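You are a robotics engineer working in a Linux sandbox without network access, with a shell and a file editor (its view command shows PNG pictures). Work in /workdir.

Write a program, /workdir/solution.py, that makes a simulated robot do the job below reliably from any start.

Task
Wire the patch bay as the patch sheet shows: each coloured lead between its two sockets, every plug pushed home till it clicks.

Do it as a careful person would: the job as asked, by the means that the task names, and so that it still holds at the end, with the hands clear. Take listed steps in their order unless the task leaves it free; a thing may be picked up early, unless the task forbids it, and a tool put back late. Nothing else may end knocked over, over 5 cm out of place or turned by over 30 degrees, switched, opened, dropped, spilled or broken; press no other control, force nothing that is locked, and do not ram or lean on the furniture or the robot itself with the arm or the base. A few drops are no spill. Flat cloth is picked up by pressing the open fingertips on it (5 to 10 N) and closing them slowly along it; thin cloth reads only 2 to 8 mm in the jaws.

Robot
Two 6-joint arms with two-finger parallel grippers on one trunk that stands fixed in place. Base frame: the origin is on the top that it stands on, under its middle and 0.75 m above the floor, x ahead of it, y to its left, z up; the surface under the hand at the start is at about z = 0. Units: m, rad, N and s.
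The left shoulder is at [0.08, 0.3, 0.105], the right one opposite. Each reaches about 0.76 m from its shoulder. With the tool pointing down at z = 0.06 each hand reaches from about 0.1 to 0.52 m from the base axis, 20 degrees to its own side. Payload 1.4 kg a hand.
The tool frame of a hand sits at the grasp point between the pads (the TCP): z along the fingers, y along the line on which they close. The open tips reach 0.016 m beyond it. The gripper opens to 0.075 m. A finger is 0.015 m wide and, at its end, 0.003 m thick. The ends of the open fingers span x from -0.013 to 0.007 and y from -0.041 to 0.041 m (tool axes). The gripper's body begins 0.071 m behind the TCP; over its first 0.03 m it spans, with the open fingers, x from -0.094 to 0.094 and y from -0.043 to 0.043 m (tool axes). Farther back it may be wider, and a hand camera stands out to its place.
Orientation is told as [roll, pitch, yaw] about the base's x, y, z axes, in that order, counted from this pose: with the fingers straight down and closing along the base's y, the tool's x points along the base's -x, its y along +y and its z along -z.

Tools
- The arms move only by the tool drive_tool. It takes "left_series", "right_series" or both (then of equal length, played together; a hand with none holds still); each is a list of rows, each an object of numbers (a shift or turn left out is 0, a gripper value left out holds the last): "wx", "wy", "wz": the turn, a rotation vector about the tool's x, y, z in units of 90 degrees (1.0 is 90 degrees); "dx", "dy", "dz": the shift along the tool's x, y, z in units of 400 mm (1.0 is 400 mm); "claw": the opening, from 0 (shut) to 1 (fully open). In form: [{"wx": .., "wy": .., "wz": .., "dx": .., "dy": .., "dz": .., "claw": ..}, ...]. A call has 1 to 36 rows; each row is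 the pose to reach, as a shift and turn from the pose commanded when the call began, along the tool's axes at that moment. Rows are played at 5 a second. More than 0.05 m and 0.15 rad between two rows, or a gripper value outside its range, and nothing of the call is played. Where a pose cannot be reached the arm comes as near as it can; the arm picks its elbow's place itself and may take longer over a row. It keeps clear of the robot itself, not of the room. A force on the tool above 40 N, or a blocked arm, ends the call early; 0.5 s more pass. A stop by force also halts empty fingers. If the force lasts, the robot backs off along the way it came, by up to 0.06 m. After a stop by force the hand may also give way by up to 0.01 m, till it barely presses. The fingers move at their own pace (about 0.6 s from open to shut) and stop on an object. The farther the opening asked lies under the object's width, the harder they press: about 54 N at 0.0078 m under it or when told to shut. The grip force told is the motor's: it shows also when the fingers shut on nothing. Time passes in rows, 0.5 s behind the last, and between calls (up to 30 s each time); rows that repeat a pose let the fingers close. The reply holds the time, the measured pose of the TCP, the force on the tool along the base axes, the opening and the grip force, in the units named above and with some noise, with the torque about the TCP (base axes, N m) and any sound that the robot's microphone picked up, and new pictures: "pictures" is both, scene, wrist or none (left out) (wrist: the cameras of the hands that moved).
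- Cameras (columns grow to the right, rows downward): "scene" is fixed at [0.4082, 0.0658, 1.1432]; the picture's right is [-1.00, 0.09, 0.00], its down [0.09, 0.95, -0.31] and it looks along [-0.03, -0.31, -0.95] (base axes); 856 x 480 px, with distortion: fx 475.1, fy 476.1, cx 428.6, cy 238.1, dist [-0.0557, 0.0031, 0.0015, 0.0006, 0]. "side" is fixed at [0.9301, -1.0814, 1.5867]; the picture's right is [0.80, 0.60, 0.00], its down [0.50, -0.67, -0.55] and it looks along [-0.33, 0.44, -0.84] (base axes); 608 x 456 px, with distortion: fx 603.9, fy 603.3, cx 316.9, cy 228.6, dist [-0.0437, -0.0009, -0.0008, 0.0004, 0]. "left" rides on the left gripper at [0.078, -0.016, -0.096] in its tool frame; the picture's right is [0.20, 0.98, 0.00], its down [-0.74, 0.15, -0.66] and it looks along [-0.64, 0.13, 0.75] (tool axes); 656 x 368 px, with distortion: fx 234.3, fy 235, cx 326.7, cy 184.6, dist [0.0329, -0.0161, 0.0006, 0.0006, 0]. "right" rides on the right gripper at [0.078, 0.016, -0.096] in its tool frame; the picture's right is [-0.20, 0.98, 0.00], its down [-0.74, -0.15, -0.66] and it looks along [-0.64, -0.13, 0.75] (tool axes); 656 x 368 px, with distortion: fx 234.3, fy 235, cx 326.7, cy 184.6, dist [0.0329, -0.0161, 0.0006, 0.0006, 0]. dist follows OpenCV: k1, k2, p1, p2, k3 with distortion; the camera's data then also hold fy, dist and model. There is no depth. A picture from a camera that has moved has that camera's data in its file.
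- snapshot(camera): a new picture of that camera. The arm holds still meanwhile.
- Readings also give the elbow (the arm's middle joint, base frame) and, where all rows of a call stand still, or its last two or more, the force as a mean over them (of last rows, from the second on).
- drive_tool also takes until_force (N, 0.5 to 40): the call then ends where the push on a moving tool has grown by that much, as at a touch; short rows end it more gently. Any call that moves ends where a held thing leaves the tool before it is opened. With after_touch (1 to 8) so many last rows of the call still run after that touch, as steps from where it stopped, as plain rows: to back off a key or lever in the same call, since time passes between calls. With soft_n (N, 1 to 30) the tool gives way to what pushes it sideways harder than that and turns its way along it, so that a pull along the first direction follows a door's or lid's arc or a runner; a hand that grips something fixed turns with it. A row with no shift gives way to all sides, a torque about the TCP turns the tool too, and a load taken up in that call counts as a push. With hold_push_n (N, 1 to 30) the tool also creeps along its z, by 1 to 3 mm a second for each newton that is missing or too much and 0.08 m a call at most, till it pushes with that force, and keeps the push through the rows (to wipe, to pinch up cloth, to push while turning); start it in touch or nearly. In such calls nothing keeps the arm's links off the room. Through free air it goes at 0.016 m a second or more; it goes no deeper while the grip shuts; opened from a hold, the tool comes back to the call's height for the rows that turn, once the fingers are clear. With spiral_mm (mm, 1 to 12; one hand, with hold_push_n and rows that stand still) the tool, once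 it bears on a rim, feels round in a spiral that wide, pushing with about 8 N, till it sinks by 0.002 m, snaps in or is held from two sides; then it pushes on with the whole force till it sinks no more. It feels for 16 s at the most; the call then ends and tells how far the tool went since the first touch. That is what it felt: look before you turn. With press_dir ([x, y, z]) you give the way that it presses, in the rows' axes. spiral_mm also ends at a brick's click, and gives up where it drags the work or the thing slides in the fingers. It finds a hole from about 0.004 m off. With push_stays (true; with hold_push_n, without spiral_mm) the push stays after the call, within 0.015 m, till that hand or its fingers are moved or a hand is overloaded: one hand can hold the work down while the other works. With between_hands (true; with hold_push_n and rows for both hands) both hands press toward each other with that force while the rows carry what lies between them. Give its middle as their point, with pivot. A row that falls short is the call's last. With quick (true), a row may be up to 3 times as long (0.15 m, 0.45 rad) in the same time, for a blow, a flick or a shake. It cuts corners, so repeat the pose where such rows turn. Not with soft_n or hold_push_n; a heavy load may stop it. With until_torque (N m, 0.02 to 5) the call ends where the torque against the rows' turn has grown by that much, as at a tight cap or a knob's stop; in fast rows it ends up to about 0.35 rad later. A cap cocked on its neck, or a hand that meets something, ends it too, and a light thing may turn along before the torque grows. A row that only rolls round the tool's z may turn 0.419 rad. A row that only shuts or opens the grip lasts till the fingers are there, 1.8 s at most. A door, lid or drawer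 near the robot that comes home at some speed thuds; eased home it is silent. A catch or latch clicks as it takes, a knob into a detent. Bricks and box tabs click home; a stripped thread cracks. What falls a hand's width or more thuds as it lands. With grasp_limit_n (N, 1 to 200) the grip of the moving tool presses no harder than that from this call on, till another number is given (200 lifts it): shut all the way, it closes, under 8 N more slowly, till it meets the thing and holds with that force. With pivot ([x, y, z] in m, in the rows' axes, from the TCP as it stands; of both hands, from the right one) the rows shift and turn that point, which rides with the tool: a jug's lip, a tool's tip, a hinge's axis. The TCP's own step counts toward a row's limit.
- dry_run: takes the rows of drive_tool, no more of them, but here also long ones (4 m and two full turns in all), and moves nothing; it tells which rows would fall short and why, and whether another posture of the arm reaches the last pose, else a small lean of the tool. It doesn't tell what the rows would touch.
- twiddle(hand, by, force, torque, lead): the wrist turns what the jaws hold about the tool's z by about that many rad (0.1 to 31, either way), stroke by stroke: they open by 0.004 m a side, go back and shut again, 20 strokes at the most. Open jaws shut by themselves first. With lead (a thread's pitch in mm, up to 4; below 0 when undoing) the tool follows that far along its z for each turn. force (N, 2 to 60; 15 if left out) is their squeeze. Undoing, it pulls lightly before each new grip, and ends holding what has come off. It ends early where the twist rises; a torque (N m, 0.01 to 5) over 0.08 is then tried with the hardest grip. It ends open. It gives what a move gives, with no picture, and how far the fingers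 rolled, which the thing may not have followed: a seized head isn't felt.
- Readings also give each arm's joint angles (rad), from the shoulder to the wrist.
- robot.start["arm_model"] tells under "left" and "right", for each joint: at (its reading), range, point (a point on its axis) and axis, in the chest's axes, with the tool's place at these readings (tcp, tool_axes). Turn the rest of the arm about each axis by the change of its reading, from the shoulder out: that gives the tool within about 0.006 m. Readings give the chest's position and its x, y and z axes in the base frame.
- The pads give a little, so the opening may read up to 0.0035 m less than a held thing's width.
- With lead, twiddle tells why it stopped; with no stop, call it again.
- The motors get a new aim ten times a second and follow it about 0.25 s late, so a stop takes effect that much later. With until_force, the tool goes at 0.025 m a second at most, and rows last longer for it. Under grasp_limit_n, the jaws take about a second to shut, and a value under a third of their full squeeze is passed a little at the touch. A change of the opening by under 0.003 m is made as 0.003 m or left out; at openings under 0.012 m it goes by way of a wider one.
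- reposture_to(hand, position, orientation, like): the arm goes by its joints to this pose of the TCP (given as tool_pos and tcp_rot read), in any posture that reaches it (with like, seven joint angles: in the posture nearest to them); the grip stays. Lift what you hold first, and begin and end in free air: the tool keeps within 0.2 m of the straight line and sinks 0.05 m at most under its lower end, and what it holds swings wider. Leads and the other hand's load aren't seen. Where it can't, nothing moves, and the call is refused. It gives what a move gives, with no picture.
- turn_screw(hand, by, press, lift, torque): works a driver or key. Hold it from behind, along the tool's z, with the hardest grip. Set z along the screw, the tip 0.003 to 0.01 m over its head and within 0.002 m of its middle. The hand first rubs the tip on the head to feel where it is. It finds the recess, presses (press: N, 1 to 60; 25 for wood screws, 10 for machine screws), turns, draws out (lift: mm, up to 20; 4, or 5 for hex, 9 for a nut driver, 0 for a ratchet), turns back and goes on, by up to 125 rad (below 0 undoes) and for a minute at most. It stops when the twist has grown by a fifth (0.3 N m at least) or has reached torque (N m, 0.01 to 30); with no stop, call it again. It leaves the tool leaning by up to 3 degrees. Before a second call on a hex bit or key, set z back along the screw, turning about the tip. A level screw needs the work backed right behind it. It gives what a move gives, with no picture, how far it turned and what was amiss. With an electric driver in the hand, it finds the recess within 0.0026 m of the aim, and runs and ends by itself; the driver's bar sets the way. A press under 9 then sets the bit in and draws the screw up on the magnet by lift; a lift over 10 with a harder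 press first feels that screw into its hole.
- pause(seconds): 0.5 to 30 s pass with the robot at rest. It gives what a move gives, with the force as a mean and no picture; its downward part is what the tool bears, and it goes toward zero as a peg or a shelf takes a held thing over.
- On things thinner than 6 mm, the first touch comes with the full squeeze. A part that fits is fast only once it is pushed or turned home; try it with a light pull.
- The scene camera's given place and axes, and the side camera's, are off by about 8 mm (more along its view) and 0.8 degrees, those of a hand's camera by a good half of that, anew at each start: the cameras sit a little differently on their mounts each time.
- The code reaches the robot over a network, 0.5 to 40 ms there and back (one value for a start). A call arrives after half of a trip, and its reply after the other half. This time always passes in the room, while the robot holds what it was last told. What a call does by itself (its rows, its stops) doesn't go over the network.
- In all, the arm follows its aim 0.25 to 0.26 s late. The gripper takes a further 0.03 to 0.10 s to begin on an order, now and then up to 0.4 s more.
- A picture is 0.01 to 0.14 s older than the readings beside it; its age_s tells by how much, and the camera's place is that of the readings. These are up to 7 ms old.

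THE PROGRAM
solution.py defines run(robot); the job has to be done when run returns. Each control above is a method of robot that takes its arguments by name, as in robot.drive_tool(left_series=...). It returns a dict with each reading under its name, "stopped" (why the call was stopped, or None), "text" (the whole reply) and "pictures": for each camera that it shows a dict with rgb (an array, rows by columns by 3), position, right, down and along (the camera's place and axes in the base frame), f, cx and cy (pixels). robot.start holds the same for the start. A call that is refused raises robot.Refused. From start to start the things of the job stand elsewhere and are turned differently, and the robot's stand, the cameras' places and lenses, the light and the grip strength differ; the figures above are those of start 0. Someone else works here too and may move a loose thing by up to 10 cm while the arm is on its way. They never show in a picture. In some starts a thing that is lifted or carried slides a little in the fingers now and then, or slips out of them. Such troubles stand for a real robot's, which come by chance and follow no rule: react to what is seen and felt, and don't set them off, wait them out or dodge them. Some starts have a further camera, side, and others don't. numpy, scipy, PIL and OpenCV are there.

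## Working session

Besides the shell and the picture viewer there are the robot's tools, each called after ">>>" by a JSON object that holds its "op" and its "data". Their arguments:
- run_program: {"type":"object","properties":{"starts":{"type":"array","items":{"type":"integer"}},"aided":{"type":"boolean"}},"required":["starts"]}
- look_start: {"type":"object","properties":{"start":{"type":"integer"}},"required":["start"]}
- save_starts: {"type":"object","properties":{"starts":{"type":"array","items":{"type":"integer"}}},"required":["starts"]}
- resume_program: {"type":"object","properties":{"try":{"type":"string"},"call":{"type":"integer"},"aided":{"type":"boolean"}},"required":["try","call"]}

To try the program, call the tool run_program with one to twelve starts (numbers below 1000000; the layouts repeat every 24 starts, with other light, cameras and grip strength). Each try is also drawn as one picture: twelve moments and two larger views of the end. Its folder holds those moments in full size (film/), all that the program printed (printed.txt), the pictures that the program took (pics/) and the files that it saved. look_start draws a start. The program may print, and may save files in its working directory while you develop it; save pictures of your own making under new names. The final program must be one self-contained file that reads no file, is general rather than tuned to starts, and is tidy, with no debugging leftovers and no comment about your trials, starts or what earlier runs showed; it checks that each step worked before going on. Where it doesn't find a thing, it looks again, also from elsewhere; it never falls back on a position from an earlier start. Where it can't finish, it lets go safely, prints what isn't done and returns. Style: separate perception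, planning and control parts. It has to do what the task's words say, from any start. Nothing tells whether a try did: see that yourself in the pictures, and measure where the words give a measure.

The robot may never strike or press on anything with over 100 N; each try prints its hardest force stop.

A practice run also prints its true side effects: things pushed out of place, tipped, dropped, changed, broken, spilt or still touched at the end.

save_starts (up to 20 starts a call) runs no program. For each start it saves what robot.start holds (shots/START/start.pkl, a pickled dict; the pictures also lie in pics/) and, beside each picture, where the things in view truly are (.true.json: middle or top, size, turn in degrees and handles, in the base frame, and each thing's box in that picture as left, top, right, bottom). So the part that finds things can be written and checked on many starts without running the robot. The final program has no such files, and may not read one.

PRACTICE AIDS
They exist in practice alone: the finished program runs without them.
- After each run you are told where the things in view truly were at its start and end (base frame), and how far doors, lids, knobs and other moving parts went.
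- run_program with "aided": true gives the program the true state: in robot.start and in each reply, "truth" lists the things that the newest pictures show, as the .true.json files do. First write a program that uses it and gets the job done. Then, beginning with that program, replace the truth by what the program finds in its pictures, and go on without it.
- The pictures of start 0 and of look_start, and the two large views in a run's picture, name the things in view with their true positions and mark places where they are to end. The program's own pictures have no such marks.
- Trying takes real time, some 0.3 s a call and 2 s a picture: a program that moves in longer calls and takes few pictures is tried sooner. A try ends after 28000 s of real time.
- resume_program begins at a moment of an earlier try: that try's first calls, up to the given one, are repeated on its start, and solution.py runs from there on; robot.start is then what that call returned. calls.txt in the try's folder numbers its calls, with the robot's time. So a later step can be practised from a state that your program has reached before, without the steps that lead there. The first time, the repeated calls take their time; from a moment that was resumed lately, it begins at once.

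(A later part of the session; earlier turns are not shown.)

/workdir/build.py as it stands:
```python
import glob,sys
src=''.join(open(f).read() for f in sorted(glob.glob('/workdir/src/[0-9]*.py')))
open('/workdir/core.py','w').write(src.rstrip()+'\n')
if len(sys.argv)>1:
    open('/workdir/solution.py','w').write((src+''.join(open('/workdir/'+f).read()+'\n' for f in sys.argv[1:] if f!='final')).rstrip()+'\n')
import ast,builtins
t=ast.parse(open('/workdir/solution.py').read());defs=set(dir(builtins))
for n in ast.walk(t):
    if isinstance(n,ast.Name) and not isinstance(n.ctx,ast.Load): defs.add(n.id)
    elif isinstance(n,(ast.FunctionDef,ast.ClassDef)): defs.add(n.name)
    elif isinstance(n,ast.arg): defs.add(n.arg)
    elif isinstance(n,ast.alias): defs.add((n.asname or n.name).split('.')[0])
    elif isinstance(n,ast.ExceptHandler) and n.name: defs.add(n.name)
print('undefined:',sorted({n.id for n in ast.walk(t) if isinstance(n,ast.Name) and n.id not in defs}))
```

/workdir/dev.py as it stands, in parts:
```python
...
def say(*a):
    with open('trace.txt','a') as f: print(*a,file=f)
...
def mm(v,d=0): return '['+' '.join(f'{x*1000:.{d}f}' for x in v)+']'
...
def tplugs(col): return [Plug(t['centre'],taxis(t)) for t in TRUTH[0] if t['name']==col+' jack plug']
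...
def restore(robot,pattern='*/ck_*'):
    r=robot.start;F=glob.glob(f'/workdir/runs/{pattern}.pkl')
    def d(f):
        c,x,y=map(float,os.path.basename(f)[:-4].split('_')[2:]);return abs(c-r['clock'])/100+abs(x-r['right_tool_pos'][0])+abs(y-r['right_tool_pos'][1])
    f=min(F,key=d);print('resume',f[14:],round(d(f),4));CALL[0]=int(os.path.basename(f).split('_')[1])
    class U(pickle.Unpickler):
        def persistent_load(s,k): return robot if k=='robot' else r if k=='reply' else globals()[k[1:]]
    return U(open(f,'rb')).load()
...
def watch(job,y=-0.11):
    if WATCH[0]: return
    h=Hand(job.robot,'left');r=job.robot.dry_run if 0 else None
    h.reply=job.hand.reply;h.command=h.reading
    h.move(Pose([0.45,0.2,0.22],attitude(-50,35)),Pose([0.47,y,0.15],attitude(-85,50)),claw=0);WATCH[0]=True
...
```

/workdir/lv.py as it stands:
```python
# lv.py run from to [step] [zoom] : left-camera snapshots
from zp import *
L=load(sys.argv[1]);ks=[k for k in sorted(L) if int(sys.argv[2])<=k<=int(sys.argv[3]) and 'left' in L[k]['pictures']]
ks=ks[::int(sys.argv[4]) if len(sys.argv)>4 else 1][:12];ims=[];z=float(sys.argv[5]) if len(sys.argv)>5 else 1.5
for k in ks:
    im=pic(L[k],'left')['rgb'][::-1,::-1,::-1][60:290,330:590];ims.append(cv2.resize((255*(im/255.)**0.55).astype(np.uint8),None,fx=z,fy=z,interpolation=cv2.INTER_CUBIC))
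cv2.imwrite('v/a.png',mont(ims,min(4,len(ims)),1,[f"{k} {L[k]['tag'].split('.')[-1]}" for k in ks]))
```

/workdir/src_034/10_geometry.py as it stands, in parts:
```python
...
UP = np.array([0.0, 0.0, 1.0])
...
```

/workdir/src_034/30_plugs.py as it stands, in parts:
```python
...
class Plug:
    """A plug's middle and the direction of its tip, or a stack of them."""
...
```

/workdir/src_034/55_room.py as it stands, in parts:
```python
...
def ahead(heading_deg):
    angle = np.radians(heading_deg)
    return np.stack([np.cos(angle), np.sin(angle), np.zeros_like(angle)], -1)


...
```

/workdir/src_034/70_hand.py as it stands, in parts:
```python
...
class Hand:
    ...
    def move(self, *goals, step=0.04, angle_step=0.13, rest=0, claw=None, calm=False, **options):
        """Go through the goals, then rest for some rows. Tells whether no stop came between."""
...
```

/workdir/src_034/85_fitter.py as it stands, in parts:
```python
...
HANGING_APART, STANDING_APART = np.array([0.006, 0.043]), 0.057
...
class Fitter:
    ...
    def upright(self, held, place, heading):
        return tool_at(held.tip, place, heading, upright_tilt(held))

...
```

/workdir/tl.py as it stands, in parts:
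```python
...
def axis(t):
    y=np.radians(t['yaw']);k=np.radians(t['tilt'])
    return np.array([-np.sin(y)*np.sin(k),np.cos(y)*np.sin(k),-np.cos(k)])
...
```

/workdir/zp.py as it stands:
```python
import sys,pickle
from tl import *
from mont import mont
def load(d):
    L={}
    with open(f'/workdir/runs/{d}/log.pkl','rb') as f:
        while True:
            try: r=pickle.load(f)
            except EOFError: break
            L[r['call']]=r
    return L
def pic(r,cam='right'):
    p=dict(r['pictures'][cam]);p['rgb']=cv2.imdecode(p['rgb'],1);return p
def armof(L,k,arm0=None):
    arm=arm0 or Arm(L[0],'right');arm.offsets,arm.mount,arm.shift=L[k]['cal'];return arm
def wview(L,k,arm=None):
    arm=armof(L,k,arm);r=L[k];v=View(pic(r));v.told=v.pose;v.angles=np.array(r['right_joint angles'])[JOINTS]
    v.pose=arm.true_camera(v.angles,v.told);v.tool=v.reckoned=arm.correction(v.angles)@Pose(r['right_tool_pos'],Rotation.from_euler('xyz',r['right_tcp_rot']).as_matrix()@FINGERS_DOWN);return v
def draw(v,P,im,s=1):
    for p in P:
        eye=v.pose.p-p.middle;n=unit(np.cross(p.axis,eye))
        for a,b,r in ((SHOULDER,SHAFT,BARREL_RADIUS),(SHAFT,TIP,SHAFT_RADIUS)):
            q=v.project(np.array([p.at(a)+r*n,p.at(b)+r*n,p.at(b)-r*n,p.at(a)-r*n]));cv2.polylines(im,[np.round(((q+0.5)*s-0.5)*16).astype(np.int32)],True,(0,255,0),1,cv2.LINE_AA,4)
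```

View /workdir/v/a.png

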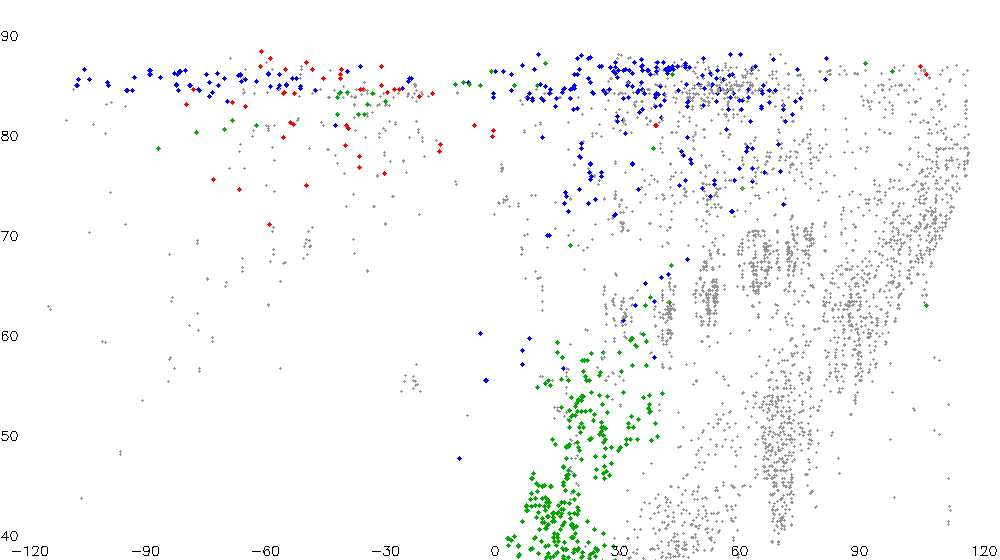

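```bash
cd /workdir && cat > e25.py <<'E'
def main(robot):
    job,i=restore(robot,'034_start7/ck_0214*');JOB[0]=job;hand=job.hand;hand.command=hand.reading;CALL[0]=229
    watch(job,-0.07);F=job.fitter;held=Plug([-0.0043,0,0.0125],[0.87,0,0.49]);hole=job.room.holes[3];h=-44.
    def show(tag): say('   T',tag,*[f'{mm(t.tip)} ax {t.axis.round(2)}' for t in tplugs('white')])
    spot=hole+STANDING_APART*ahead(h+90);above=spot-HANGING_APART@ahead(h+np.array([0,90]))
    for z in (0.18,0.14,0.12,0.10,0.08,0.06,0.04,0.02,0.06,0.1,0.14):
        hand.move(F.upright(held,above+z*UP,h),step=0.02,calm=True);show(z)
E
python3 build.py dev.py e25.py
```

```text
undefined: []
```

>>> {"op": "resume_program", "data": {"try": "034_start7", "call": 229, "aided": true}}

```text
start 7: the program ran to its end; ended at 407 s after 23 calls; force stops 0; side effects: pb white lead a is still touched; pb white lead is still touched; picture: runs/035_start7/film.png
truly, at the start (base frame, m): purple patch lead middle [0.394, -0.646, 0.004]; purple jack plug middle [0.294, -0.627, 0.007], turned 66.0 degrees; purple jack plug middle [0.314, -0.583, 0.007], turned 66.0 degrees; yellow patch lead middle [0.297, -0.539, 0.004]; yellow jack plug middle [0.198, -0.512, 0.007], turned 60.0 degrees; yellow jack plug middle [0.222, -0.471, 0.007], turned 60.0 degrees; white patch lead middle [0.231, -0.197, 0.049]; white jack plug middle [0.171, -0.209, 0.007], turned 83.0 degrees; white jack plug middle [0.177, -0.162, 0.007], turned 83.0 degrees; blue patch lead middle [0.311, 0.051, 0.004]; blue jack plug middle [0.231, -0.013, 0.007], turned 115.0 degrees; blue jack plug middle [0.211, 0.031, 0.007], turned 115.0 degrees; orange patch lead middle [0.381, 0.134, 0.004]; orange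 jack plug middle [0.28, 0.146, 0.007], turned 70.0 degrees; orange jack plug middle [0.297, 0.191, 0.007], turned 70.0 degrees; burnt valve middle [0.2, 0.48, 0.044], turned 90.0 degrees
truly, at the end (base frame, m): purple patch lead middle [0.394, -0.646, 0.004]; purple jack plug middle [0.294, -0.627, 0.007], turned 66.0 degrees; purple jack plug middle [0.314, -0.583, 0.007], turned 66.0 degrees; yellow patch lead middle [0.304, -0.358, 0.156]; yellow jack plug middle [0.271, -0.354, 0.065], turned 35.0 degrees; yellow jack plug middle [0.309, -0.354, 0.054], turned 21.0 degrees; white patch lead middle [0.297, -0.261, 0.25]; white jack plug middle [0.277, -0.255, 0.22], turned 131.0 degrees; white jack plug middle [0.315, -0.256, 0.144], turned 63.0 degrees; blue patch lead middle [0.301, -0.403, 0.157]; blue jack plug middle [0.271, -0.398, 0.066], turned 43.0 degrees; blue jack plug middle [0.309, -0.397, 0.054], turned 32.0 degrees; orange patch lead middle [0.301, -0.291, 0.156]; orange jack plug middle [0.271, -0.312, 0.064], turned 42.0 degrees; orange jack plug middle [0.309, -0.268, 0.054], turned 33.0 degrees; patch sheet middle [0.041, -0.559, 0.107], turned 84.0 degrees
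resume 034_start7/ck_0214_351.4_0.2567_-0.2208.pkl 0.409

cpu 1
```

```bash
cd /workdir && grep "   T " runs/035_start7/trace.txt; sed -i 's/\[60:290,330:590\]/[30:300,330:590]/' lv.py; python3 lv.py 035_start7 0 300 1 1.2
```

```text
   T 0.18 [279 -257 224] ax [-0.06 -0.06 -1.  ] [294 -246 155] ax [-0.54  0.22 -0.81]
   T 0.14 [275 -259 184] ax [-0.05 -0.05 -1.  ] [291 -250 114] ax [-0.54  0.24 -0.81]
   T 0.12 [272 -259 164] ax [-0.05 -0.04 -1.  ] [289 -249 93] ax [-0.53  0.25 -0.81]
   T 0.1 [269 -258 145] ax [-0.04 -0.03 -1.  ] [288 -249 74] ax [-0.53  0.26 -0.81]
   T 0.08 [266 -262 124] ax [-0.04 -0.03 -1.  ] [284 -246 52] ax [-0.55  0.25 -0.8 ]
   T 0.06 [266 -262 105] ax [-0.04 -0.03 -1.  ] [281 -242 45] ax [-0.63  0.28 -0.72]
   T 0.04 [265 -263 85] ax [-0.04 -0.03 -1.  ] [281 -242 46] ax [-0.71  0.32 -0.63]
   T 0.02 [265 -263 64] ax [-0.04 -0.03 -1.  ] [281 -241 46] ax [-0.78  0.33 -0.53]
   T 0.06 [266 -262 101] ax [-0.04 -0.03 -1.  ] [281 -242 46] ax [-0.65  0.29 -0.71]
   T 0.1 [270 -257 141] ax [-0.04 -0.03 -1.  ] [291 -247 71] ax [-0.5   0.28 -0.82]
   T 0.14 [275 -257 182] ax [-0.05 -0.05 -1.  ] [295 -246 112] ax [-0.51  0.26 -0.82]
```

View /workdir/v/a.png

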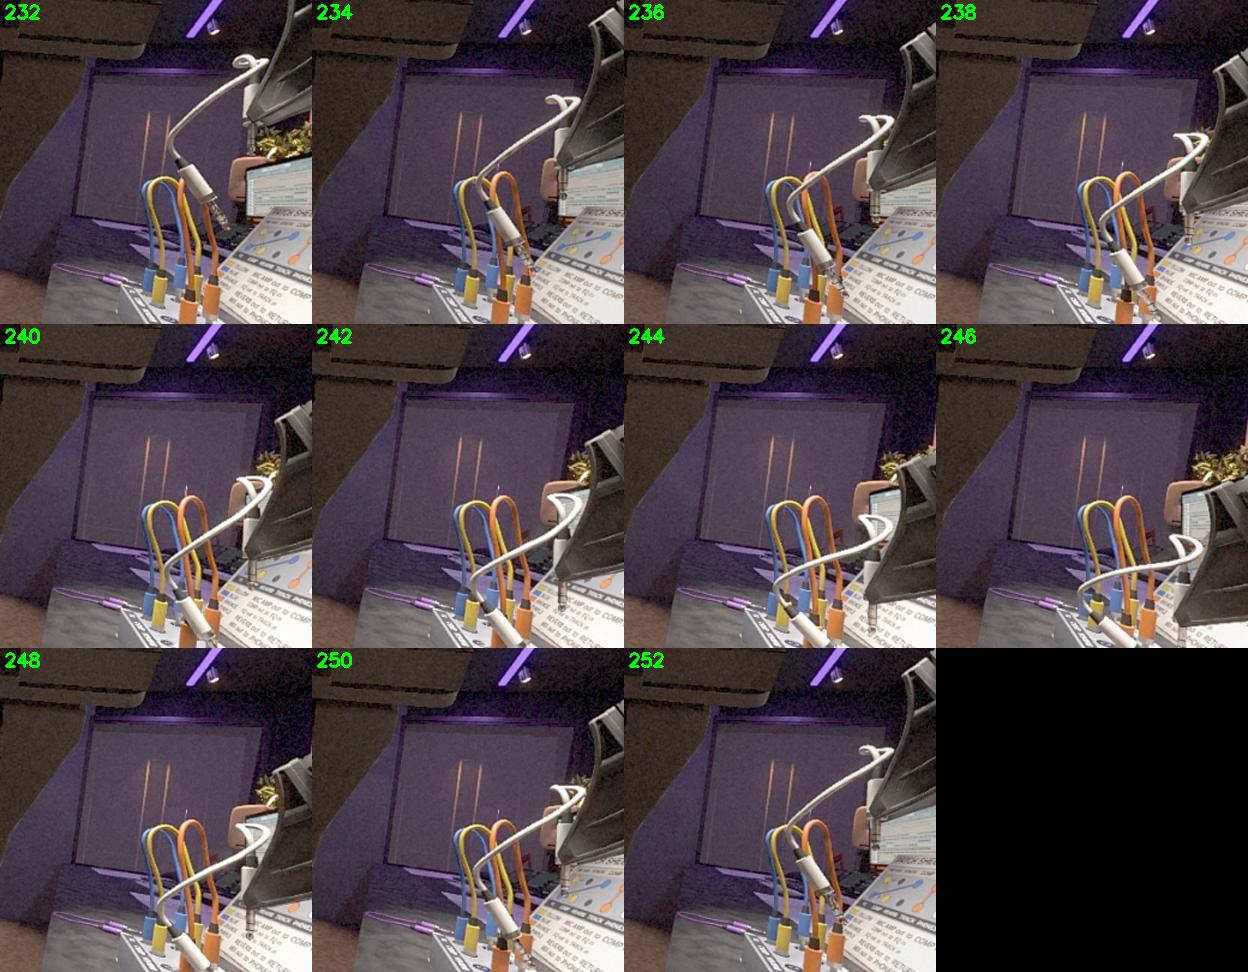

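```bash
cd /workdir; ls; wc -l src/*; cat build.py; cat dev.py; cat e24.py
```

```text
bay0.py
build.py
cal.pkl
cal1.py
cal2.py
cal3.pkl
cal3.py
cal4.py
cal5.py
cal6.py
core.py
dev.py
dry2.pkl
ds.py
e1.py
e10.py
e11.py
e12.py
e13.py
e14.py
e15.py
e16.py
e16lib.py
e17.py
e18.py
e19.py
e2.py
e20.py
e21.py
e22.py
e23.py
e24.py
e25.py
e3.py
e4.py
e5.py
e6.py
e7.py
e8.py
e9.py
ev.py
geo0.py
kin0.py
lib0.py
lv.py
m1.py
m2.py
m3.py
mont.py
pics
pv.py
runs
sh.sh
sh2.py
shots
solution.py
src
src_034
start0
sub.py
t1.py
t10.py
t11.py
t12.py
t13.py
t14.py
t15.py
t16.py
t17.py
t18.py
t19.py
t2.py
t20.py
t21.py
t22.py
t23.py
t24.py
t25.py
t26.py
t27.py
t28.py
t29.py
t3.py
t30.py
t31.py
t32.py
t33.py
t4.py
t5.py
t6.py
t7.py
t8.py
t9.py
tl.py
tr.py
v
vr.py
vw.py
vz.py
zp.py
  167 src/10_geometry.py
  103 src/20_bay.py
  250 src/30_plugs.py
   35 src/32_clutter.py
   72 src/35_sheet.py
  140 src/50_arm.py
   81 src/55_room.py
  151 src/60_table.py
   67 src/65_wiring.py
  122 src/70_hand.py
  154 src/75_scout.py
  129 src/80_picker.py
  224 src/85_fitter.py
   92 src/90_job.py
 1787 total
import glob,sys
src=''.join(open(f).read() for f in sorted(glob.glob('/workdir/src/[0-9]*.py')))
open('/workdir/core.py','w').write(src.rstrip()+'\n')
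if len(sys.argv)>1:
    open('/workdir/solution.py','w').write((src+''.join(open('/workdir/'+f).read()+'\n' for f in sys.argv[1:] if f!='final')).rstrip()+'\n')
import ast,builtins
t=ast.parse(open('/workdir/solution.py').read());defs=set(dir(builtins))
for n in ast.walk(t):
    if isinstance(n,ast.Name) and not isinstance(n.ctx,ast.Load): defs.add(n.id)
    elif isinstance(n,(ast.FunctionDef,ast.ClassDef)): defs.add(n.name)
    elif isinstance(n,ast.arg): defs.add(n.arg)
    elif isinstance(n,ast.alias): defs.add((n.asname or n.name).split('.')[0])
    elif isinstance(n,ast.ExceptHandler) and n.name: defs.add(n.name)
print('undefined:',sorted({n.id for n in ast.walk(t) if isinstance(n,ast.Name) and n.id not in defs}))
# ---- development harness (not part of the final program)
import pickle, time, os, copy, glob, traceback, io
from collections import namedtuple
np.set_printoptions(precision=4,suppress=True,linewidth=170)
KEYS=('clock','left_','right_','chest ')
def extra(r): return ' | '.join(l for l in r['text'].split('\n') if not l.startswith(KEYS+('stops so far',)) and 'joints allow' not in l)
STACK=[];CALL=[0];TRUTH=[[]];JOB=[None];NOTES=[]
def say(*a):
    with open('trace.txt','a') as f: print(*a,file=f)
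def note(*a):
    s=' '.join(str(x) for x in a);NOTES.append(s);say('##',s)
def mm(v,d=0): return '['+' '.join(f'{x*1000:.{d}f}' for x in v)+']'
def taxis(t):
    y=np.radians(t['yaw']);k=np.radians(t['tilt'])
    return np.array([-np.sin(y)*np.sin(k),np.cos(y)*np.sin(k),-np.cos(k)])
def tplugs(col): return [Plug(t['centre'],taxis(t)) for t in TRUTH[0] if t['name']==col+' jack plug']
def ypr(R):
    a=Rotation.from_matrix(R@FINGERS_DOWN).as_euler('ZYX',degrees=True);return f'{a[0]:.0f}/{-a[1]:.0f}/{a[2]:.0f}'
def record(r,**k):
    d={a:b for a,b in r.items() if a!='pictures'};d['pictures']={n:{a:(b if a!='rgb' else cv2.imencode('.png',b)[1]) for a,b in p.items()} for n,p in r.get('pictures',{}).items()}
    d.update(k,call=CALL[0],tag='.'.join(STACK))
    with open('log.pkl','ab') as f: pickle.dump(d,f)
    if r.get('truth') and r.get('pictures'): TRUTH[0]=r['truth']
class Wrap:
    def __init__(s,robot): s.r=robot;s.start=robot.start;s.Refused=robot.Refused
    def drive_tool(s,**k):
        r=s.r.drive_tool(**k);CALL[0]+=1;return r
    def dry_run(s,**k):
        r=s.r.dry_run(**k);CALL[0]+=1;return r
    def snapshot(s,**k):
        r=s.r.snapshot(**k);CALL[0]+=1;record(r);say(CALL[0],'snapshot',k);return r
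_play=Hand.play
def play(self,readings,claw,**o):
    ok=_play(self,readings,claw,**o);r=self.reply;a=self.arm
    record(r,side=self.side,command=(self.command.p,self.command.R),cal=(a.offsets,a.mount,a.shift),filled=dict(JOB[0].fitter.filled) if hasattr(JOB[0],'fitter') else {})
    P=self.pose;x=extra(r)
    say(f"{CALL[0]} {'.'.join(STACK[-2:])} t={r['clock']:.0f} p={mm(P.to_world(PAD))} {ypr(P.R)} e={mm(self.reading.p-self.command.p)} w={self.width*1000:.1f} {x[:220]}")
    if r['stopped'] or 'short by' in x or r.get('heard') not in (None,'','snap'): note(CALL[0],'.'.join(STACK[-1:]),re.sub(r'right hand out of reach.*?can: |stops so far[^|]*\| |\(right hand\)| \(1 is at the shoulder\)','',x)[:70])
    return ok
Hand.play=play
def short(x):
    if isinstance(x,Plug): return f'P({mm(x.middle,1)} {x.axis.round(2)} {x.score:.2f})'.replace('  ',' ')
    if isinstance(x,Clutter): return ''
    if isinstance(x,(tuple,list)): return '('+', '.join(short(y) for y in x)+')'
    if isinstance(x,float): return f'{x:.4f}'
    if isinstance(x,Pose): return f'{mm(x.p,1)}'
    return str(x)[:60]
def traced(cls,name):
    f=getattr(cls,name)
    def g(*a,**k):
        STACK.append(name)
        try:
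            r=f(*a,**k)
            if r is not None or name in('pinch','take_upright','find_standing'): say('   <',name,short(r))
            return r
        finally: STACK.pop()
    setattr(cls,name,g)
for cls in (Scout,Picker,Fitter,Job):
    for name,f in list(vars(cls).items()):
        if callable(f) and not name.startswith('_') and name not in ('look','upright','check_held','grasp_pose','empty','behind','close_look','heading_at','scene','spot_leads','look_for_plugs'): traced(cls,name)
def versus(p,col):
    T=tplugs(col)
    if not T: return ''
    t=min(T,key=lambda t:norm(t.middle-p.middle));d=max((t.axis,t.axis*[-1,-1,1]),key=lambda d:d@p.axis)
    return f'err {mm(p.middle-t.middle,1)} tip {mm(p.tip-t.middle-TIP*d,1)} {np.degrees(np.arccos(min(1,d@p.axis))):.0f}deg'
def truths(col): return ' T:'+' '.join(f'{mm(t.middle)}/{t.lean:.0f}' for t in tplugs(col)) if tplugs(col) else ''
def spy(name):
    f=globals()[name]
    def g(v,col,*a,**k):
        r=f(v,col,*a,**k);P=r if isinstance(r,list) else [r]
        if name=='held_plug':
            w=r.moved(v[-1].tool);say(f'     held th={upright_tilt(r):.0f} {mm(r.middle,1)} {r.score:.2f} tip {mm(w.tip,1)} lean {w.lean:.1f}',versus(w,col),'n',len(getattr(v[-1],'sockets',[])),'fix',mm(v[-1].tool.p-v[-1].reckoned.p,1),truths(col))
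        else: say('    ',name,col,*[f'{mm(p.middle)}/{p.lean:.0f} {p.score:.2f} {versus(p,col)};' for p in P[:2]],truths(col))
        return r
    globals()[name]=g
for n in ('held_plug','lying_plugs','standing_plugs','seated_plug'): spy(n)
def _get(s): return {k:v for k,v in vars(s).items() if k not in('logs','grey','open','channels')}
def _set(s,d):
    vars(s).update(d);s.open=np.ones(s.rgb.shape[:2],np.float32);s.logs=np.log(s.rgb.astype(np.float32)+6);s.grey=np.log(s.rgb.mean(axis=2,dtype=np.float32)+12);s.channels={}
View.__getstate__=_get;View.__setstate__=_set
class Pk(pickle.Pickler):
    def persistent_id(s,o):
        if isinstance(o,Wrap): return 'robot'
        if isinstance(o,dict) and 'pictures' in o: return 'reply'
        if isinstance(o,type) and o.__module__==Job.__module__: return 'c'+o.__name__
def checkpoint(job,i):
    r=job.hand.reply;b=io.BytesIO();Pk(b).dump((job,i));open(f'ck_{CALL[0]:04d}_{r["clock"]:.1f}_{r["right_tool_pos"][0]:.4f}_{r["right_tool_pos"][1]:.4f}.pkl','wb').write(b.getvalue());say('CHECKPOINT',i,'call',CALL[0])
def restore(robot,pattern='*/ck_*'):
    r=robot.start;F=glob.glob(f'/workdir/runs/{pattern}.pkl')
    def d(f):
        c,x,y=map(float,os.path.basename(f)[:-4].split('_')[2:]);return abs(c-r['clock'])/100+abs(x-r['right_tool_pos'][0])+abs(y-r['right_tool_pos'][1])
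    f=min(F,key=d);print('resume',f[14:],round(d(f),4));CALL[0]=int(os.path.basename(f).split('_')[1])
    class U(pickle.Unpickler):
        def persistent_load(s,k): return robot if k=='robot' else r if k=='reply' else globals()[k[1:]]
    return U(open(f,'rb')).load()
def run(robot):
    robot=Wrap(robot);t=time.process_time()
    try: main(robot)
    except Trouble as e: note('TROUBLE',CALL[0],e)
    except Exception: note(traceback.format_exc()[-600:])
    print(' ; '.join(NOTES)[-900:]);print('cpu',round(time.process_time()-t))
WATCH=[False];EVERY=[]
def watch(job,y=-0.11):
    if WATCH[0]: return
    h=Hand(job.robot,'left');r=job.robot.dry_run if 0 else None
    h.reply=job.hand.reply;h.command=h.reading
    h.move(Pose([0.45,0.2,0.22],attitude(-50,35)),Pose([0.47,y,0.15],attitude(-85,50)),claw=0);WATCH[0]=True
_play2=Hand.play
def play2(self,readings,claw,**o):
    if not(WATCH[0] and self.side=='right'): return _play2(self,readings,claw,**o)
    n=4 if STACK and STACK[-1] in EVERY else 99;ok=True
    while readings and ok:
        part,readings=readings[:n],readings[n:]
        ok=_play2(self,part,claw,**(dict(o,pictures='none') if readings else o))
        if STACK[-1:] not in (['align'],['bear_down'],['push_in']): self.robot.snapshot(camera='left')
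    return ok
Hand.play=play2
def main(robot):
    if robot.start['clock']>0: job,i=restore(robot);JOB[0]=job
    else:
        job=JOB[0]=Job(robot);record(robot.start);job.survey();i=0
        say('bay',mm(job.room.bay.p,1),'sheet corner',mm(job.room.stand.to_world([0,0.17,0])),job.wiring)
    for i in range(i,LAST):
        job.hand.move();checkpoint(job,i);step=next_step(job.wiring,job.fitter.filled,job.fitter.home)
        if not step: break
        if step[0]=="shift" and step[1]=="blue" and WATCHING: watch(job,-0.13);EVERY.append("finish")
        getattr(job,step[0])(step[1],*step[2]);note(step[0][0],step[1][:2],f"{job.hand.reply['clock']:.0f}s")
    else: job.hand.move();checkpoint(job,LAST)
    note('home',sorted(job.fitter.home))
LAST=14;WATCHING=True
```

```bash
cd /workdir; cat src/00* src/10_geometry* src/50_arm* src/55_room*
```

```text
"""Wire the patch bay as the patch sheet shows.

Parts: geometry, perception (bay, sheet, plugs), arm model, planning, control, the job.
Units are metres and radians unless a name says otherwise.
"""
import re
from collections import namedtuple

import cv2
import numpy as np
from scipy.optimize import least_squares
from scipy.spatial.transform import Rotation

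# =============================================================================
# Geometry
# =============================================================================

UP = np.array([0.0, 0.0, 1.0])
FINGERS_DOWN = np.diag([-1.0, 1.0, -1.0])


def norm(v):
    return np.linalg.norm(v, axis=-1)


def unit(v):
    v = np.asarray(v, float)
    return v / np.maximum(norm(v), 1e-9)[..., None]


def ramp(x, low, high):
    """0 at low, 1 at high, linear in between."""
    return np.clip((x - low) / (high - low), 0.0, 1.0)


def turn(rotvec):
    rotvec = np.asarray(rotvec, float)
    return Rotation.from_rotvec(rotvec.reshape(-1, 3)).as_matrix().reshape(rotvec.shape + (3,))


def rotvec_of(R):
    return Rotation.from_matrix(R.reshape(-1, 3, 3)).as_rotvec().reshape(R.shape[:-1])


def attitude(heading_deg, tilt_deg=0.0, roll_deg=0.0):
    """Tool axes; a positive tilt lowers the camera and swings the fingers away from it."""
    heading, tilt, roll = (np.radians(angle)[..., None] for angle in (heading_deg, tilt_deg, roll_deg))
    return turn(heading * UP) @ turn(tilt * [0, -1, 0]) @ turn(roll * [1, 0, 0]) @ FINGERS_DOWN


class Pose:
    """A place and three axes (the columns of R), or a stack of them."""

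    def __init__(self, p, R=None):
        self.p = np.asarray(p, float)
        self.R = np.eye(3) if R is None else np.asarray(R, float)

    @staticmethod
    def stack(poses):
        return Pose([pose.p for pose in poses], [pose.R for pose in poses])

    @staticmethod
    def placing(own_point, at, R):
        """The pose with axes R that brings its own point to the place at."""
        p = at - R @ own_point
        return Pose(p, np.broadcast_to(R, p.shape + (3,)))

    def __getitem__(self, index):
        return Pose(self.p[index], self.R[index])

    def __matmul__(self, other):
        return Pose(self.p + (self.R @ other.p[..., None])[..., 0], self.R @ other.R)

    def inverse(self):
        back = np.swapaxes(self.R, -1, -2)
        return Pose(-(back @ self.p[..., None])[..., 0], back)

    def to_world(self, points):
        origin = self.p[..., None, :] if self.p.ndim > 1 else self.p
        return np.asarray(points, float) @ np.swapaxes(self.R, -1, -2) + origin

    def to_own(self, points):
        return (np.asarray(points, float) - self.p) @ self.R

    def shifted(self, step):
        return Pose(self.p + step, self.R)

    def nudged(self, step):
        """Shifted by step[:3] and turned by step[3:], both along the outer axes."""
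        return Pose(self.p + step[:3], turn(step[3:]) @ self.R)

    def gap_to(self, other):
        """Distance and angle to another pose."""
        return norm(other.p - self.p), norm(rotvec_of(np.swapaxes(self.R, -1, -2) @ other.R))


class View:
    """A picture with its lens and the pose of its camera."""

    def __init__(self, picture):
        self.rgb = np.asarray(picture["rgb"])
        u, _, vt = np.linalg.svd(np.column_stack([picture[k] for k in ("right", "down", "along")]))
        self.pose = Pose(picture["position"], u @ vt)
        self.focal = np.array([picture["f"], picture.get("fy", picture["f"])], float)
        self.middle = np.array([picture["cx"], picture["cy"]], float)
        self.dist = np.asarray(picture.get("dist", np.zeros(5)), float)
        self.open = np.ones(self.rgb.shape[:2], np.float32)
        self.logs = np.log(self.rgb.astype(np.float32) + 6)
        self.grey = np.log(self.rgb.mean(axis=2, dtype=np.float32) + 12)
        self.channels = {}

    def project(self, points, pose=None):
        """Pixels of the points; far outside the picture for points that the lens can't see."""
        own = (pose or self.pose).to_own(points)
        depth = np.maximum(own[..., 2], 1e-4)
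        x, y = own[..., 0] / depth, own[..., 1] / depth
        r2 = np.minimum(x * x + y * y, 3.5)
        k1, k2, p1, p2, k3 = self.dist
        gain = 1 + r2 * (k1 + r2 * (k2 + r2 * k3))
        bent = np.stack([x * gain + 2 * p1 * np.clip(x * y, -2, 2) + p2 * (r2 + 2 * np.minimum(x * x, r2)),
                         y * gain + 2 * p2 * np.clip(x * y, -2, 2) + p1 * (r2 + 2 * np.minimum(y * y, r2))], -1)
        return np.clip(bent * self.focal + self.middle, -2e4, 2e4)

    def rays(self, pixels):
        lens = np.array([[self.focal[0], 0, self.middle[0]], [0, self.focal[1], self.middle[1]], [0, 0, 1]])
        flat = cv2.undistortPoints(np.asarray(pixels, float).reshape(-1, 1, 2), lens, self.dist).reshape(-1, 2)
        return unit(np.column_stack([flat, np.ones(len(flat))]) @ self.pose.R.T)

    def sample(self, image, points):
        """Values of an image of this view where the points are seen."""
        return sample_image(image, self.project(points))

    def blank_out(self, corners):
        """Mark what a convex thing with these corners hides."""
        shares = np.linspace(0, 1, 12)[:, None, None, None]
        edges = (shares * corners[:, None] + (1 - shares) * corners).reshape(-1, 3)
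        own = self.pose.to_own(edges)
        edges = edges[norm(own[:, :2]) < 1.85 * own[:, 2]]
        if len(edges) > 2:
            cv2.fillConvexPoly(self.open, cv2.convexHull(self.project(edges).astype(np.int32)), 0.0)


def sample_image(image, pixels):
    """Interpolated values at the pixels; 0 outside the image."""
    flat = pixels.reshape(-1, 2).astype(np.float32)
    padded = np.vstack([flat, np.zeros((-len(flat) % 512, 2), np.float32)]).reshape(-1, 512, 2)
    values = cv2.remap(image, padded, None, cv2.INTER_LINEAR, borderMode=cv2.BORDER_CONSTANT)
    return values.reshape((-1,) + image.shape[2:])[:len(flat)].reshape(pixels.shape[:-1] + image.shape[2:])


def plane_grid(half_x, half_y, cell):
    """Points of a grid in the plane z = 0: rows along x, columns along y."""
    nx, ny = round(half_x / cell), round(half_y / cell)
    x, y = np.meshgrid(np.arange(-nx, nx + 1) * cell, np.arange(-ny, ny + 1) * cell, indexing="ij")
    return np.stack([x, y, np.zeros_like(x)], -1)


def peak_of(scores):
    """Height of the highest peak, and its offset in cells from the middle of the scores."""
    i, j = np.unravel_index(np.argmax(scores), scores.shape)
    place = np.array([i, j], float)
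    if 0 < i < scores.shape[0] - 1 and 0 < j < scores.shape[1] - 1:
        for axis, (before, at, after) in enumerate((scores[i - 1:i + 2, j], scores[i, j - 1:j + 2])):
            place[axis] += 0.5 * (before - after) / min(before + after - 2 * at, -1e-9)
    return float(scores[i, j]), place - (np.array(scores.shape) - 1) / 2


# =============================================================================
# Arm model: kinematics, and what the joint readings are off by
# =============================================================================

JOINTS = [0, 1, 3, 4, 5, 6]


class Arm:
    """Kinematics of one arm, with joint offsets, sag and the hand camera's mounting error."""

    LINK_MASSES = (1.0, 1.0, 0.5, 0.9)
    SAG_PER_NM = np.radians([0.0, 0.14, 0.11, 0.4, 0.5, 0.0])
    SLACK = np.radians([0.0, -0.85, 0.15, 0.0, 0.0, 0.0])
    GIVE_PER_NM = 1 / np.array([80.0, 80.0, 80.0, 9.3, 9.5, 10.0])

    def __init__(self, start, side):
        model = start["arm_model"][side]
        chest = Pose(start["chest position"], np.transpose(start["chest axes"]))
        self.rest = np.array(model["at"])[JOINTS]
        self.low, self.high = np.array(model["range"])[JOINTS].T
        self.points = chest.to_world(np.array(model["point"])[JOINTS])
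        self.axes = unit(np.array(model["axis"])[JOINTS]) @ chest.R.T
        u, _, vt = np.linalg.svd(np.transpose(model["tool_axes"]))
        self.tool = chest @ Pose(model["tcp"], u @ vt)
        self.ahead, _ = self.inverse(Pose(self.points[0] * [1, 1, 0] + [0.27, 0.0, 0.12], FINGERS_DOWN))
        self.adjust(np.zeros(15))

    def adjust(self, errors):
        """Take the joints' offsets, the camera's mounting error, and the error of the tool's place right ahead."""
        self.offsets, self.mount = self.SLACK + errors[:6], errors[6:12]
        bent = self.ahead + self.offsets + self.sag(self.ahead)
        self.shift = errors[12:15] + self.forward(self.ahead).p - self.forward(bent).p

    def chain(self, q):
        """Tool pose, joint points and joint axes at the angles q (which may be stacked)."""
        link = Pose(np.zeros(q.shape[:-1] + (3,)), np.broadcast_to(np.eye(3), q.shape[:-1] + (3, 3)))
        turns = turn(self.axes * (q - self.rest)[..., None])
        points, axes = [], []
        for i, point in enumerate(self.points):
            points.append(link.p + link.R @ point)
            axes.append(link.R @ self.axes[i])
            link = link @ Pose(point - turns[..., i, :, :] @ point, turns[..., i, :, :])
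        return link @ self.tool, np.stack(points, -2), np.stack(axes, -2)

    def forward(self, q):
        return self.chain(q)[0]

    def inverse(self, goal, margin=0.0):
        """Joint angles nearest to the goal pose(s) within the joints' ranges, and by how much they miss."""
        away = goal.p - self.points[0]
        q = np.zeros(goal.p.shape[:-1] + (6,)) + [0.0, 0.5, 1.3, 1.1, np.pi / 2, 0.0]
        q[..., 0] = np.arctan2(away[..., 1], away[..., 0]) * self.axes[0, 2]
        low, high = self.low + margin, self.high - margin
        for _ in range(25):
            tool, points, axes = self.chain(q)
            miss = np.concatenate([goal.p - tool.p, 0.1 * rotvec_of(goal.R @ np.swapaxes(tool.R, -1, -2))], -1)
            effect = np.concatenate([np.cross(axes, tool.p[..., None, :] - points), 0.1 * axes], -1)
            pull = (effect @ miss[..., None])[..., 0]
            effect = effect * ~(((q <= low) & (pull < 0)) | ((q >= high) & (pull > 0)))[..., None]
            step = np.linalg.solve(effect @ np.swapaxes(effect, -1, -2) + 1e-4 * np.eye(6), effect @ miss[..., None])[..., 0]
            q = np.clip(q + step / np.maximum(1, 2.5 * np.abs(step).max(axis=-1, keepdims=True)), low, high)
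            if np.abs(step).max() < 1e-4:
                break
        return q, norm(miss)

    def sag(self, q):
        """How far the weight of the links bends each joint."""
        tool, points, axes = self.chain(q)
        joint = np.moveaxis(points, -2, 0)
        centres = ((joint[1] + joint[2]) / 2, (joint[2] + joint[3]) / 2, joint[4], joint[5] + 0.03 * tool.R[..., 2])
        torque = 0.0
        for centre, mass, carriers in zip(centres, self.LINK_MASSES, (2, 3, 4, 6)):
            moment = np.cross(centre[..., None, :] - points, -9.8 * mass * UP)
            torque = torque + np.sum(axes * moment, axis=-1) * (np.arange(6) < carriers)
        return torque * self.SAG_PER_NM

    def correction(self, q):
        """The motion that takes the hand from where it is read to where it truly is."""
        return self.forward(q + self.offsets + self.sag(q)).shifted(self.shift) @ self.forward(q).inverse()

    def true_camera(self, q, told):
        return self.correction(q) @ told @ Pose(self.mount[:3], turn(self.mount[3:]))

    def reading_for(self, goal):
        """The pose(s) to command for the true goal, or for the nearest that the joints allow."""
        q, _ = self.inverse(goal.shifted(-self.shift))
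        q = q - self.offsets - self.sag(q)
        cramped = ((q < self.low + 0.02) | (q > self.high - 0.02)).any(axis=-1)
        if cramped.any():
            q = np.where(cramped[..., None], self.inverse(self.forward(q), 0.02)[0], q)
        return self.forward(q)

    def braced(self, goal, point, force):
        """What to aim at so that the soft joints hold the goal while a point of the tool exerts the force."""
        q, _ = self.inverse(goal)
        tool, points, axes = self.chain(q)
        torque = np.sum(axes * np.cross(tool.to_world(point) - points, force), axis=-1)
        return self.forward(q + torque * self.GIVE_PER_NM)

    def reaches(self, goal, margin=0.04):
        """Whether the true goal(s) can be had with that much room to the joints' limits."""
        q, miss = self.inverse(goal.shifted(-self.shift), -0.1)
        q = q - self.offsets - self.sag(q)
        return (miss < 5e-4) & ((q > self.low + margin) & (q < self.high - margin)).all(axis=-1)


class Calibration:
    """Fits the arm's errors and the bay's pose to all sightings of the sockets so far."""

    SPREAD = np.concatenate([np.radians([0.6, 0.4, 0.4, 2.4, 2.0, 2.2]), [0.003, 0.003, 0.007], [0.008] * 3,
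                             [0.002] * 3, [0.03, 0.03, 0.05]])

    def __init__(self, arm, bay):
        self.arm, self.first_guess, self.bay = arm, bay, bay
        self.values = np.zeros(len(self.SPREAD))
        self.sightings = []

    def add(self, view, numbers, pixels):
        self.lens = view
        self.sightings.append((view.angles, view.told, numbers, pixels))

    def fit(self):
        """Gives the typical error, in pixels, of each sighting."""
        angles, told, numbers, pixels = zip(*self.sightings)
        angles, told = np.array(angles), Pose.stack(told)
        which = np.repeat(np.arange(len(numbers)), [len(part) for part in numbers])
        sockets, pixels = SOCKETS[np.concatenate(numbers)], np.concatenate(pixels)

        def errors(values):
            x = values * self.SPREAD
            self.arm.adjust(x[:15])
            self.bay = self.first_guess.nudged(np.array([x[15], x[16], 0, 0, 0, x[17]]))
            seen = self.arm.true_camera(angles, told).inverse()[which].to_world(self.bay.to_world(sockets)[:, None])
            return self.lens.project(seen[:, 0], Pose(np.zeros(3))) - pixels
        self.values = least_squares(lambda x: np.append(errors(x) / 1.2, x), self.values,
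                                    loss="soft_l1", f_scale=2.0, max_nfev=12).x
        left = norm(errors(self.values))
        return np.array([np.median(left[which == i]) for i in range(len(numbers))])


# =============================================================================
# Planning: what the hand has to keep clear of
# =============================================================================

PAD = np.array([-0.004, 0.0, 0.012])
FINGERTIP = np.array([-0.003, 0.0, 0.016])
CORNER = np.array([-0.094, 0.0, -0.071])
ARCH_TOP = 0.22


def ahead(heading_deg):
    angle = np.radians(heading_deg)
    return np.stack([np.cos(angle), np.sin(angle), np.zeros_like(angle)], -1)


def heading_of(vector):
    return np.degrees(np.arctan2(vector[..., 1], vector[..., 0]))


def stance_of(pose):
    """Heading and tilt of the tool, in degrees."""
    heading = heading_of(np.cross(pose.R[:, 1], UP))
    return heading, np.degrees(np.arctan2(pose.R[:, 2] @ ahead(heading), -pose.R[2, 2]))


def tool_at(point, place, heading, tilt):
    """The tool pose(s) with that heading and tilt that bring a point of the tool to the place."""
    return Pose.placing(point, place, attitude(heading, tilt))


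def hand_spheres(width):
    """Centres and radii of spheres along the edges of the fingers, the palm and the camera, in the tool's frame."""
    spheres = [(x, side * (width / 2 + 0.003 + 0.022 * part), 0.016 - 0.087 * part, 0.0)
               for part in np.linspace(0, 1, 6) for side in (-1, 1)
               for x in np.linspace(0.007, -0.013 - 0.082 * part, 2 + round(2 * part))]
    spheres += [(x, y, z, 0.0) for x in (-0.095, -0.05, 0.0) for y in (-0.043, 0.0, 0.043) for z in (-0.071, -0.101)]
    spheres += [(0.085, 0.016, -0.105, 0.028), (0.04, 0.008, -0.115, 0.025), (0.0, 0.0, -0.13, 0.04), (0.0, 0.0, -0.19, 0.04)]
    spheres = np.array(spheres)
    return spheres[:, :3], spheres[:, 3]


def blank_out_hand(view, width):
    """Mark the fingers and the palm in a view of the hand's own camera."""
    points, radii = hand_spheres(width)
    finger = (radii == 0) & (points[:, 2] > -0.075)
    for part in (finger & (points[:, 1] > 0), finger & (points[:, 1] < 0), (radii == 0) & (points[:, 2] < -0.07)):
        view.blank_out(view.tool.to_world(np.vstack([points[part], points[part] * [1, 0, 1] + np.sign(points[part] * [0, 1, 0]) * (width / 2 - 0.002)])))


class Room:
    """The bay, the sheet's stand and the robot's own trunk and shoulder."""

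    def __init__(self, bay, stand, shoulder):
        self.bay, self.stand, self.shoulder = bay, stand, shoulder
        self.holes = bay.to_world(SOCKETS)

    def gaps(self, points, headroom=0.0):
        """How far points are from the nearest of these things; headroom makes the bay that much taller."""
        own = self.bay.to_own(points)
        beyond = np.concatenate([abs(own[..., :2]) - BAY_HALF, own[..., 2:] - headroom], -1)
        bay = norm(np.maximum(beyond, 0)) + np.minimum(beyond.max(axis=-1), 0)
        own = self.stand.to_own(points)
        beyond = np.stack([own[..., 0] * np.cos(CARD_LEAN) + own[..., 2] * np.sin(CARD_LEAN), -own[..., 0] - STAND_DEPTH,
                           abs(own[..., 1]) - CARD_HALF_WIDTH, own[..., 2] - CARD_LENGTH * np.cos(CARD_LEAN)], -1)
        stand = norm(np.maximum(beyond, 0)) + np.minimum(beyond.max(axis=-1), 0)
        shoulder = np.maximum(norm(points[..., :2] - self.shoulder[:2]) - 0.06, points[..., 2] - 0.135)
        return np.minimum.reduce([bay, stand, shoulder, norm(points[..., :2]) - 0.088])

    def clearance(self, poses, width=0.03, headroom=0.0):
        """How far the hand is from the nearest of these things at the pose(s)."""
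        centres, radii = hand_spheres(width)
        return (self.gaps(poses.to_world(centres), headroom) - radii).min(axis=-1)

    def blank_out(self, view):
        """Mark the bay and the sheet in a view as no place for a lead that lies on the table."""
        box = grid_of([-1, 1], [-1, 1], [-1, 0]) * np.append(BAY_HALF - 0.002, BAY_HEIGHT)
        card = grid_of([0.005, CARD_LENGTH], [-CARD_HALF_WIDTH, CARD_HALF_WIDTH], [0])
        view.blank_out(self.bay.to_world(box))
        view.blank_out((self.stand @ CARD_FACE).to_world(card))

cat: 'src/00*': No such file or directory
```

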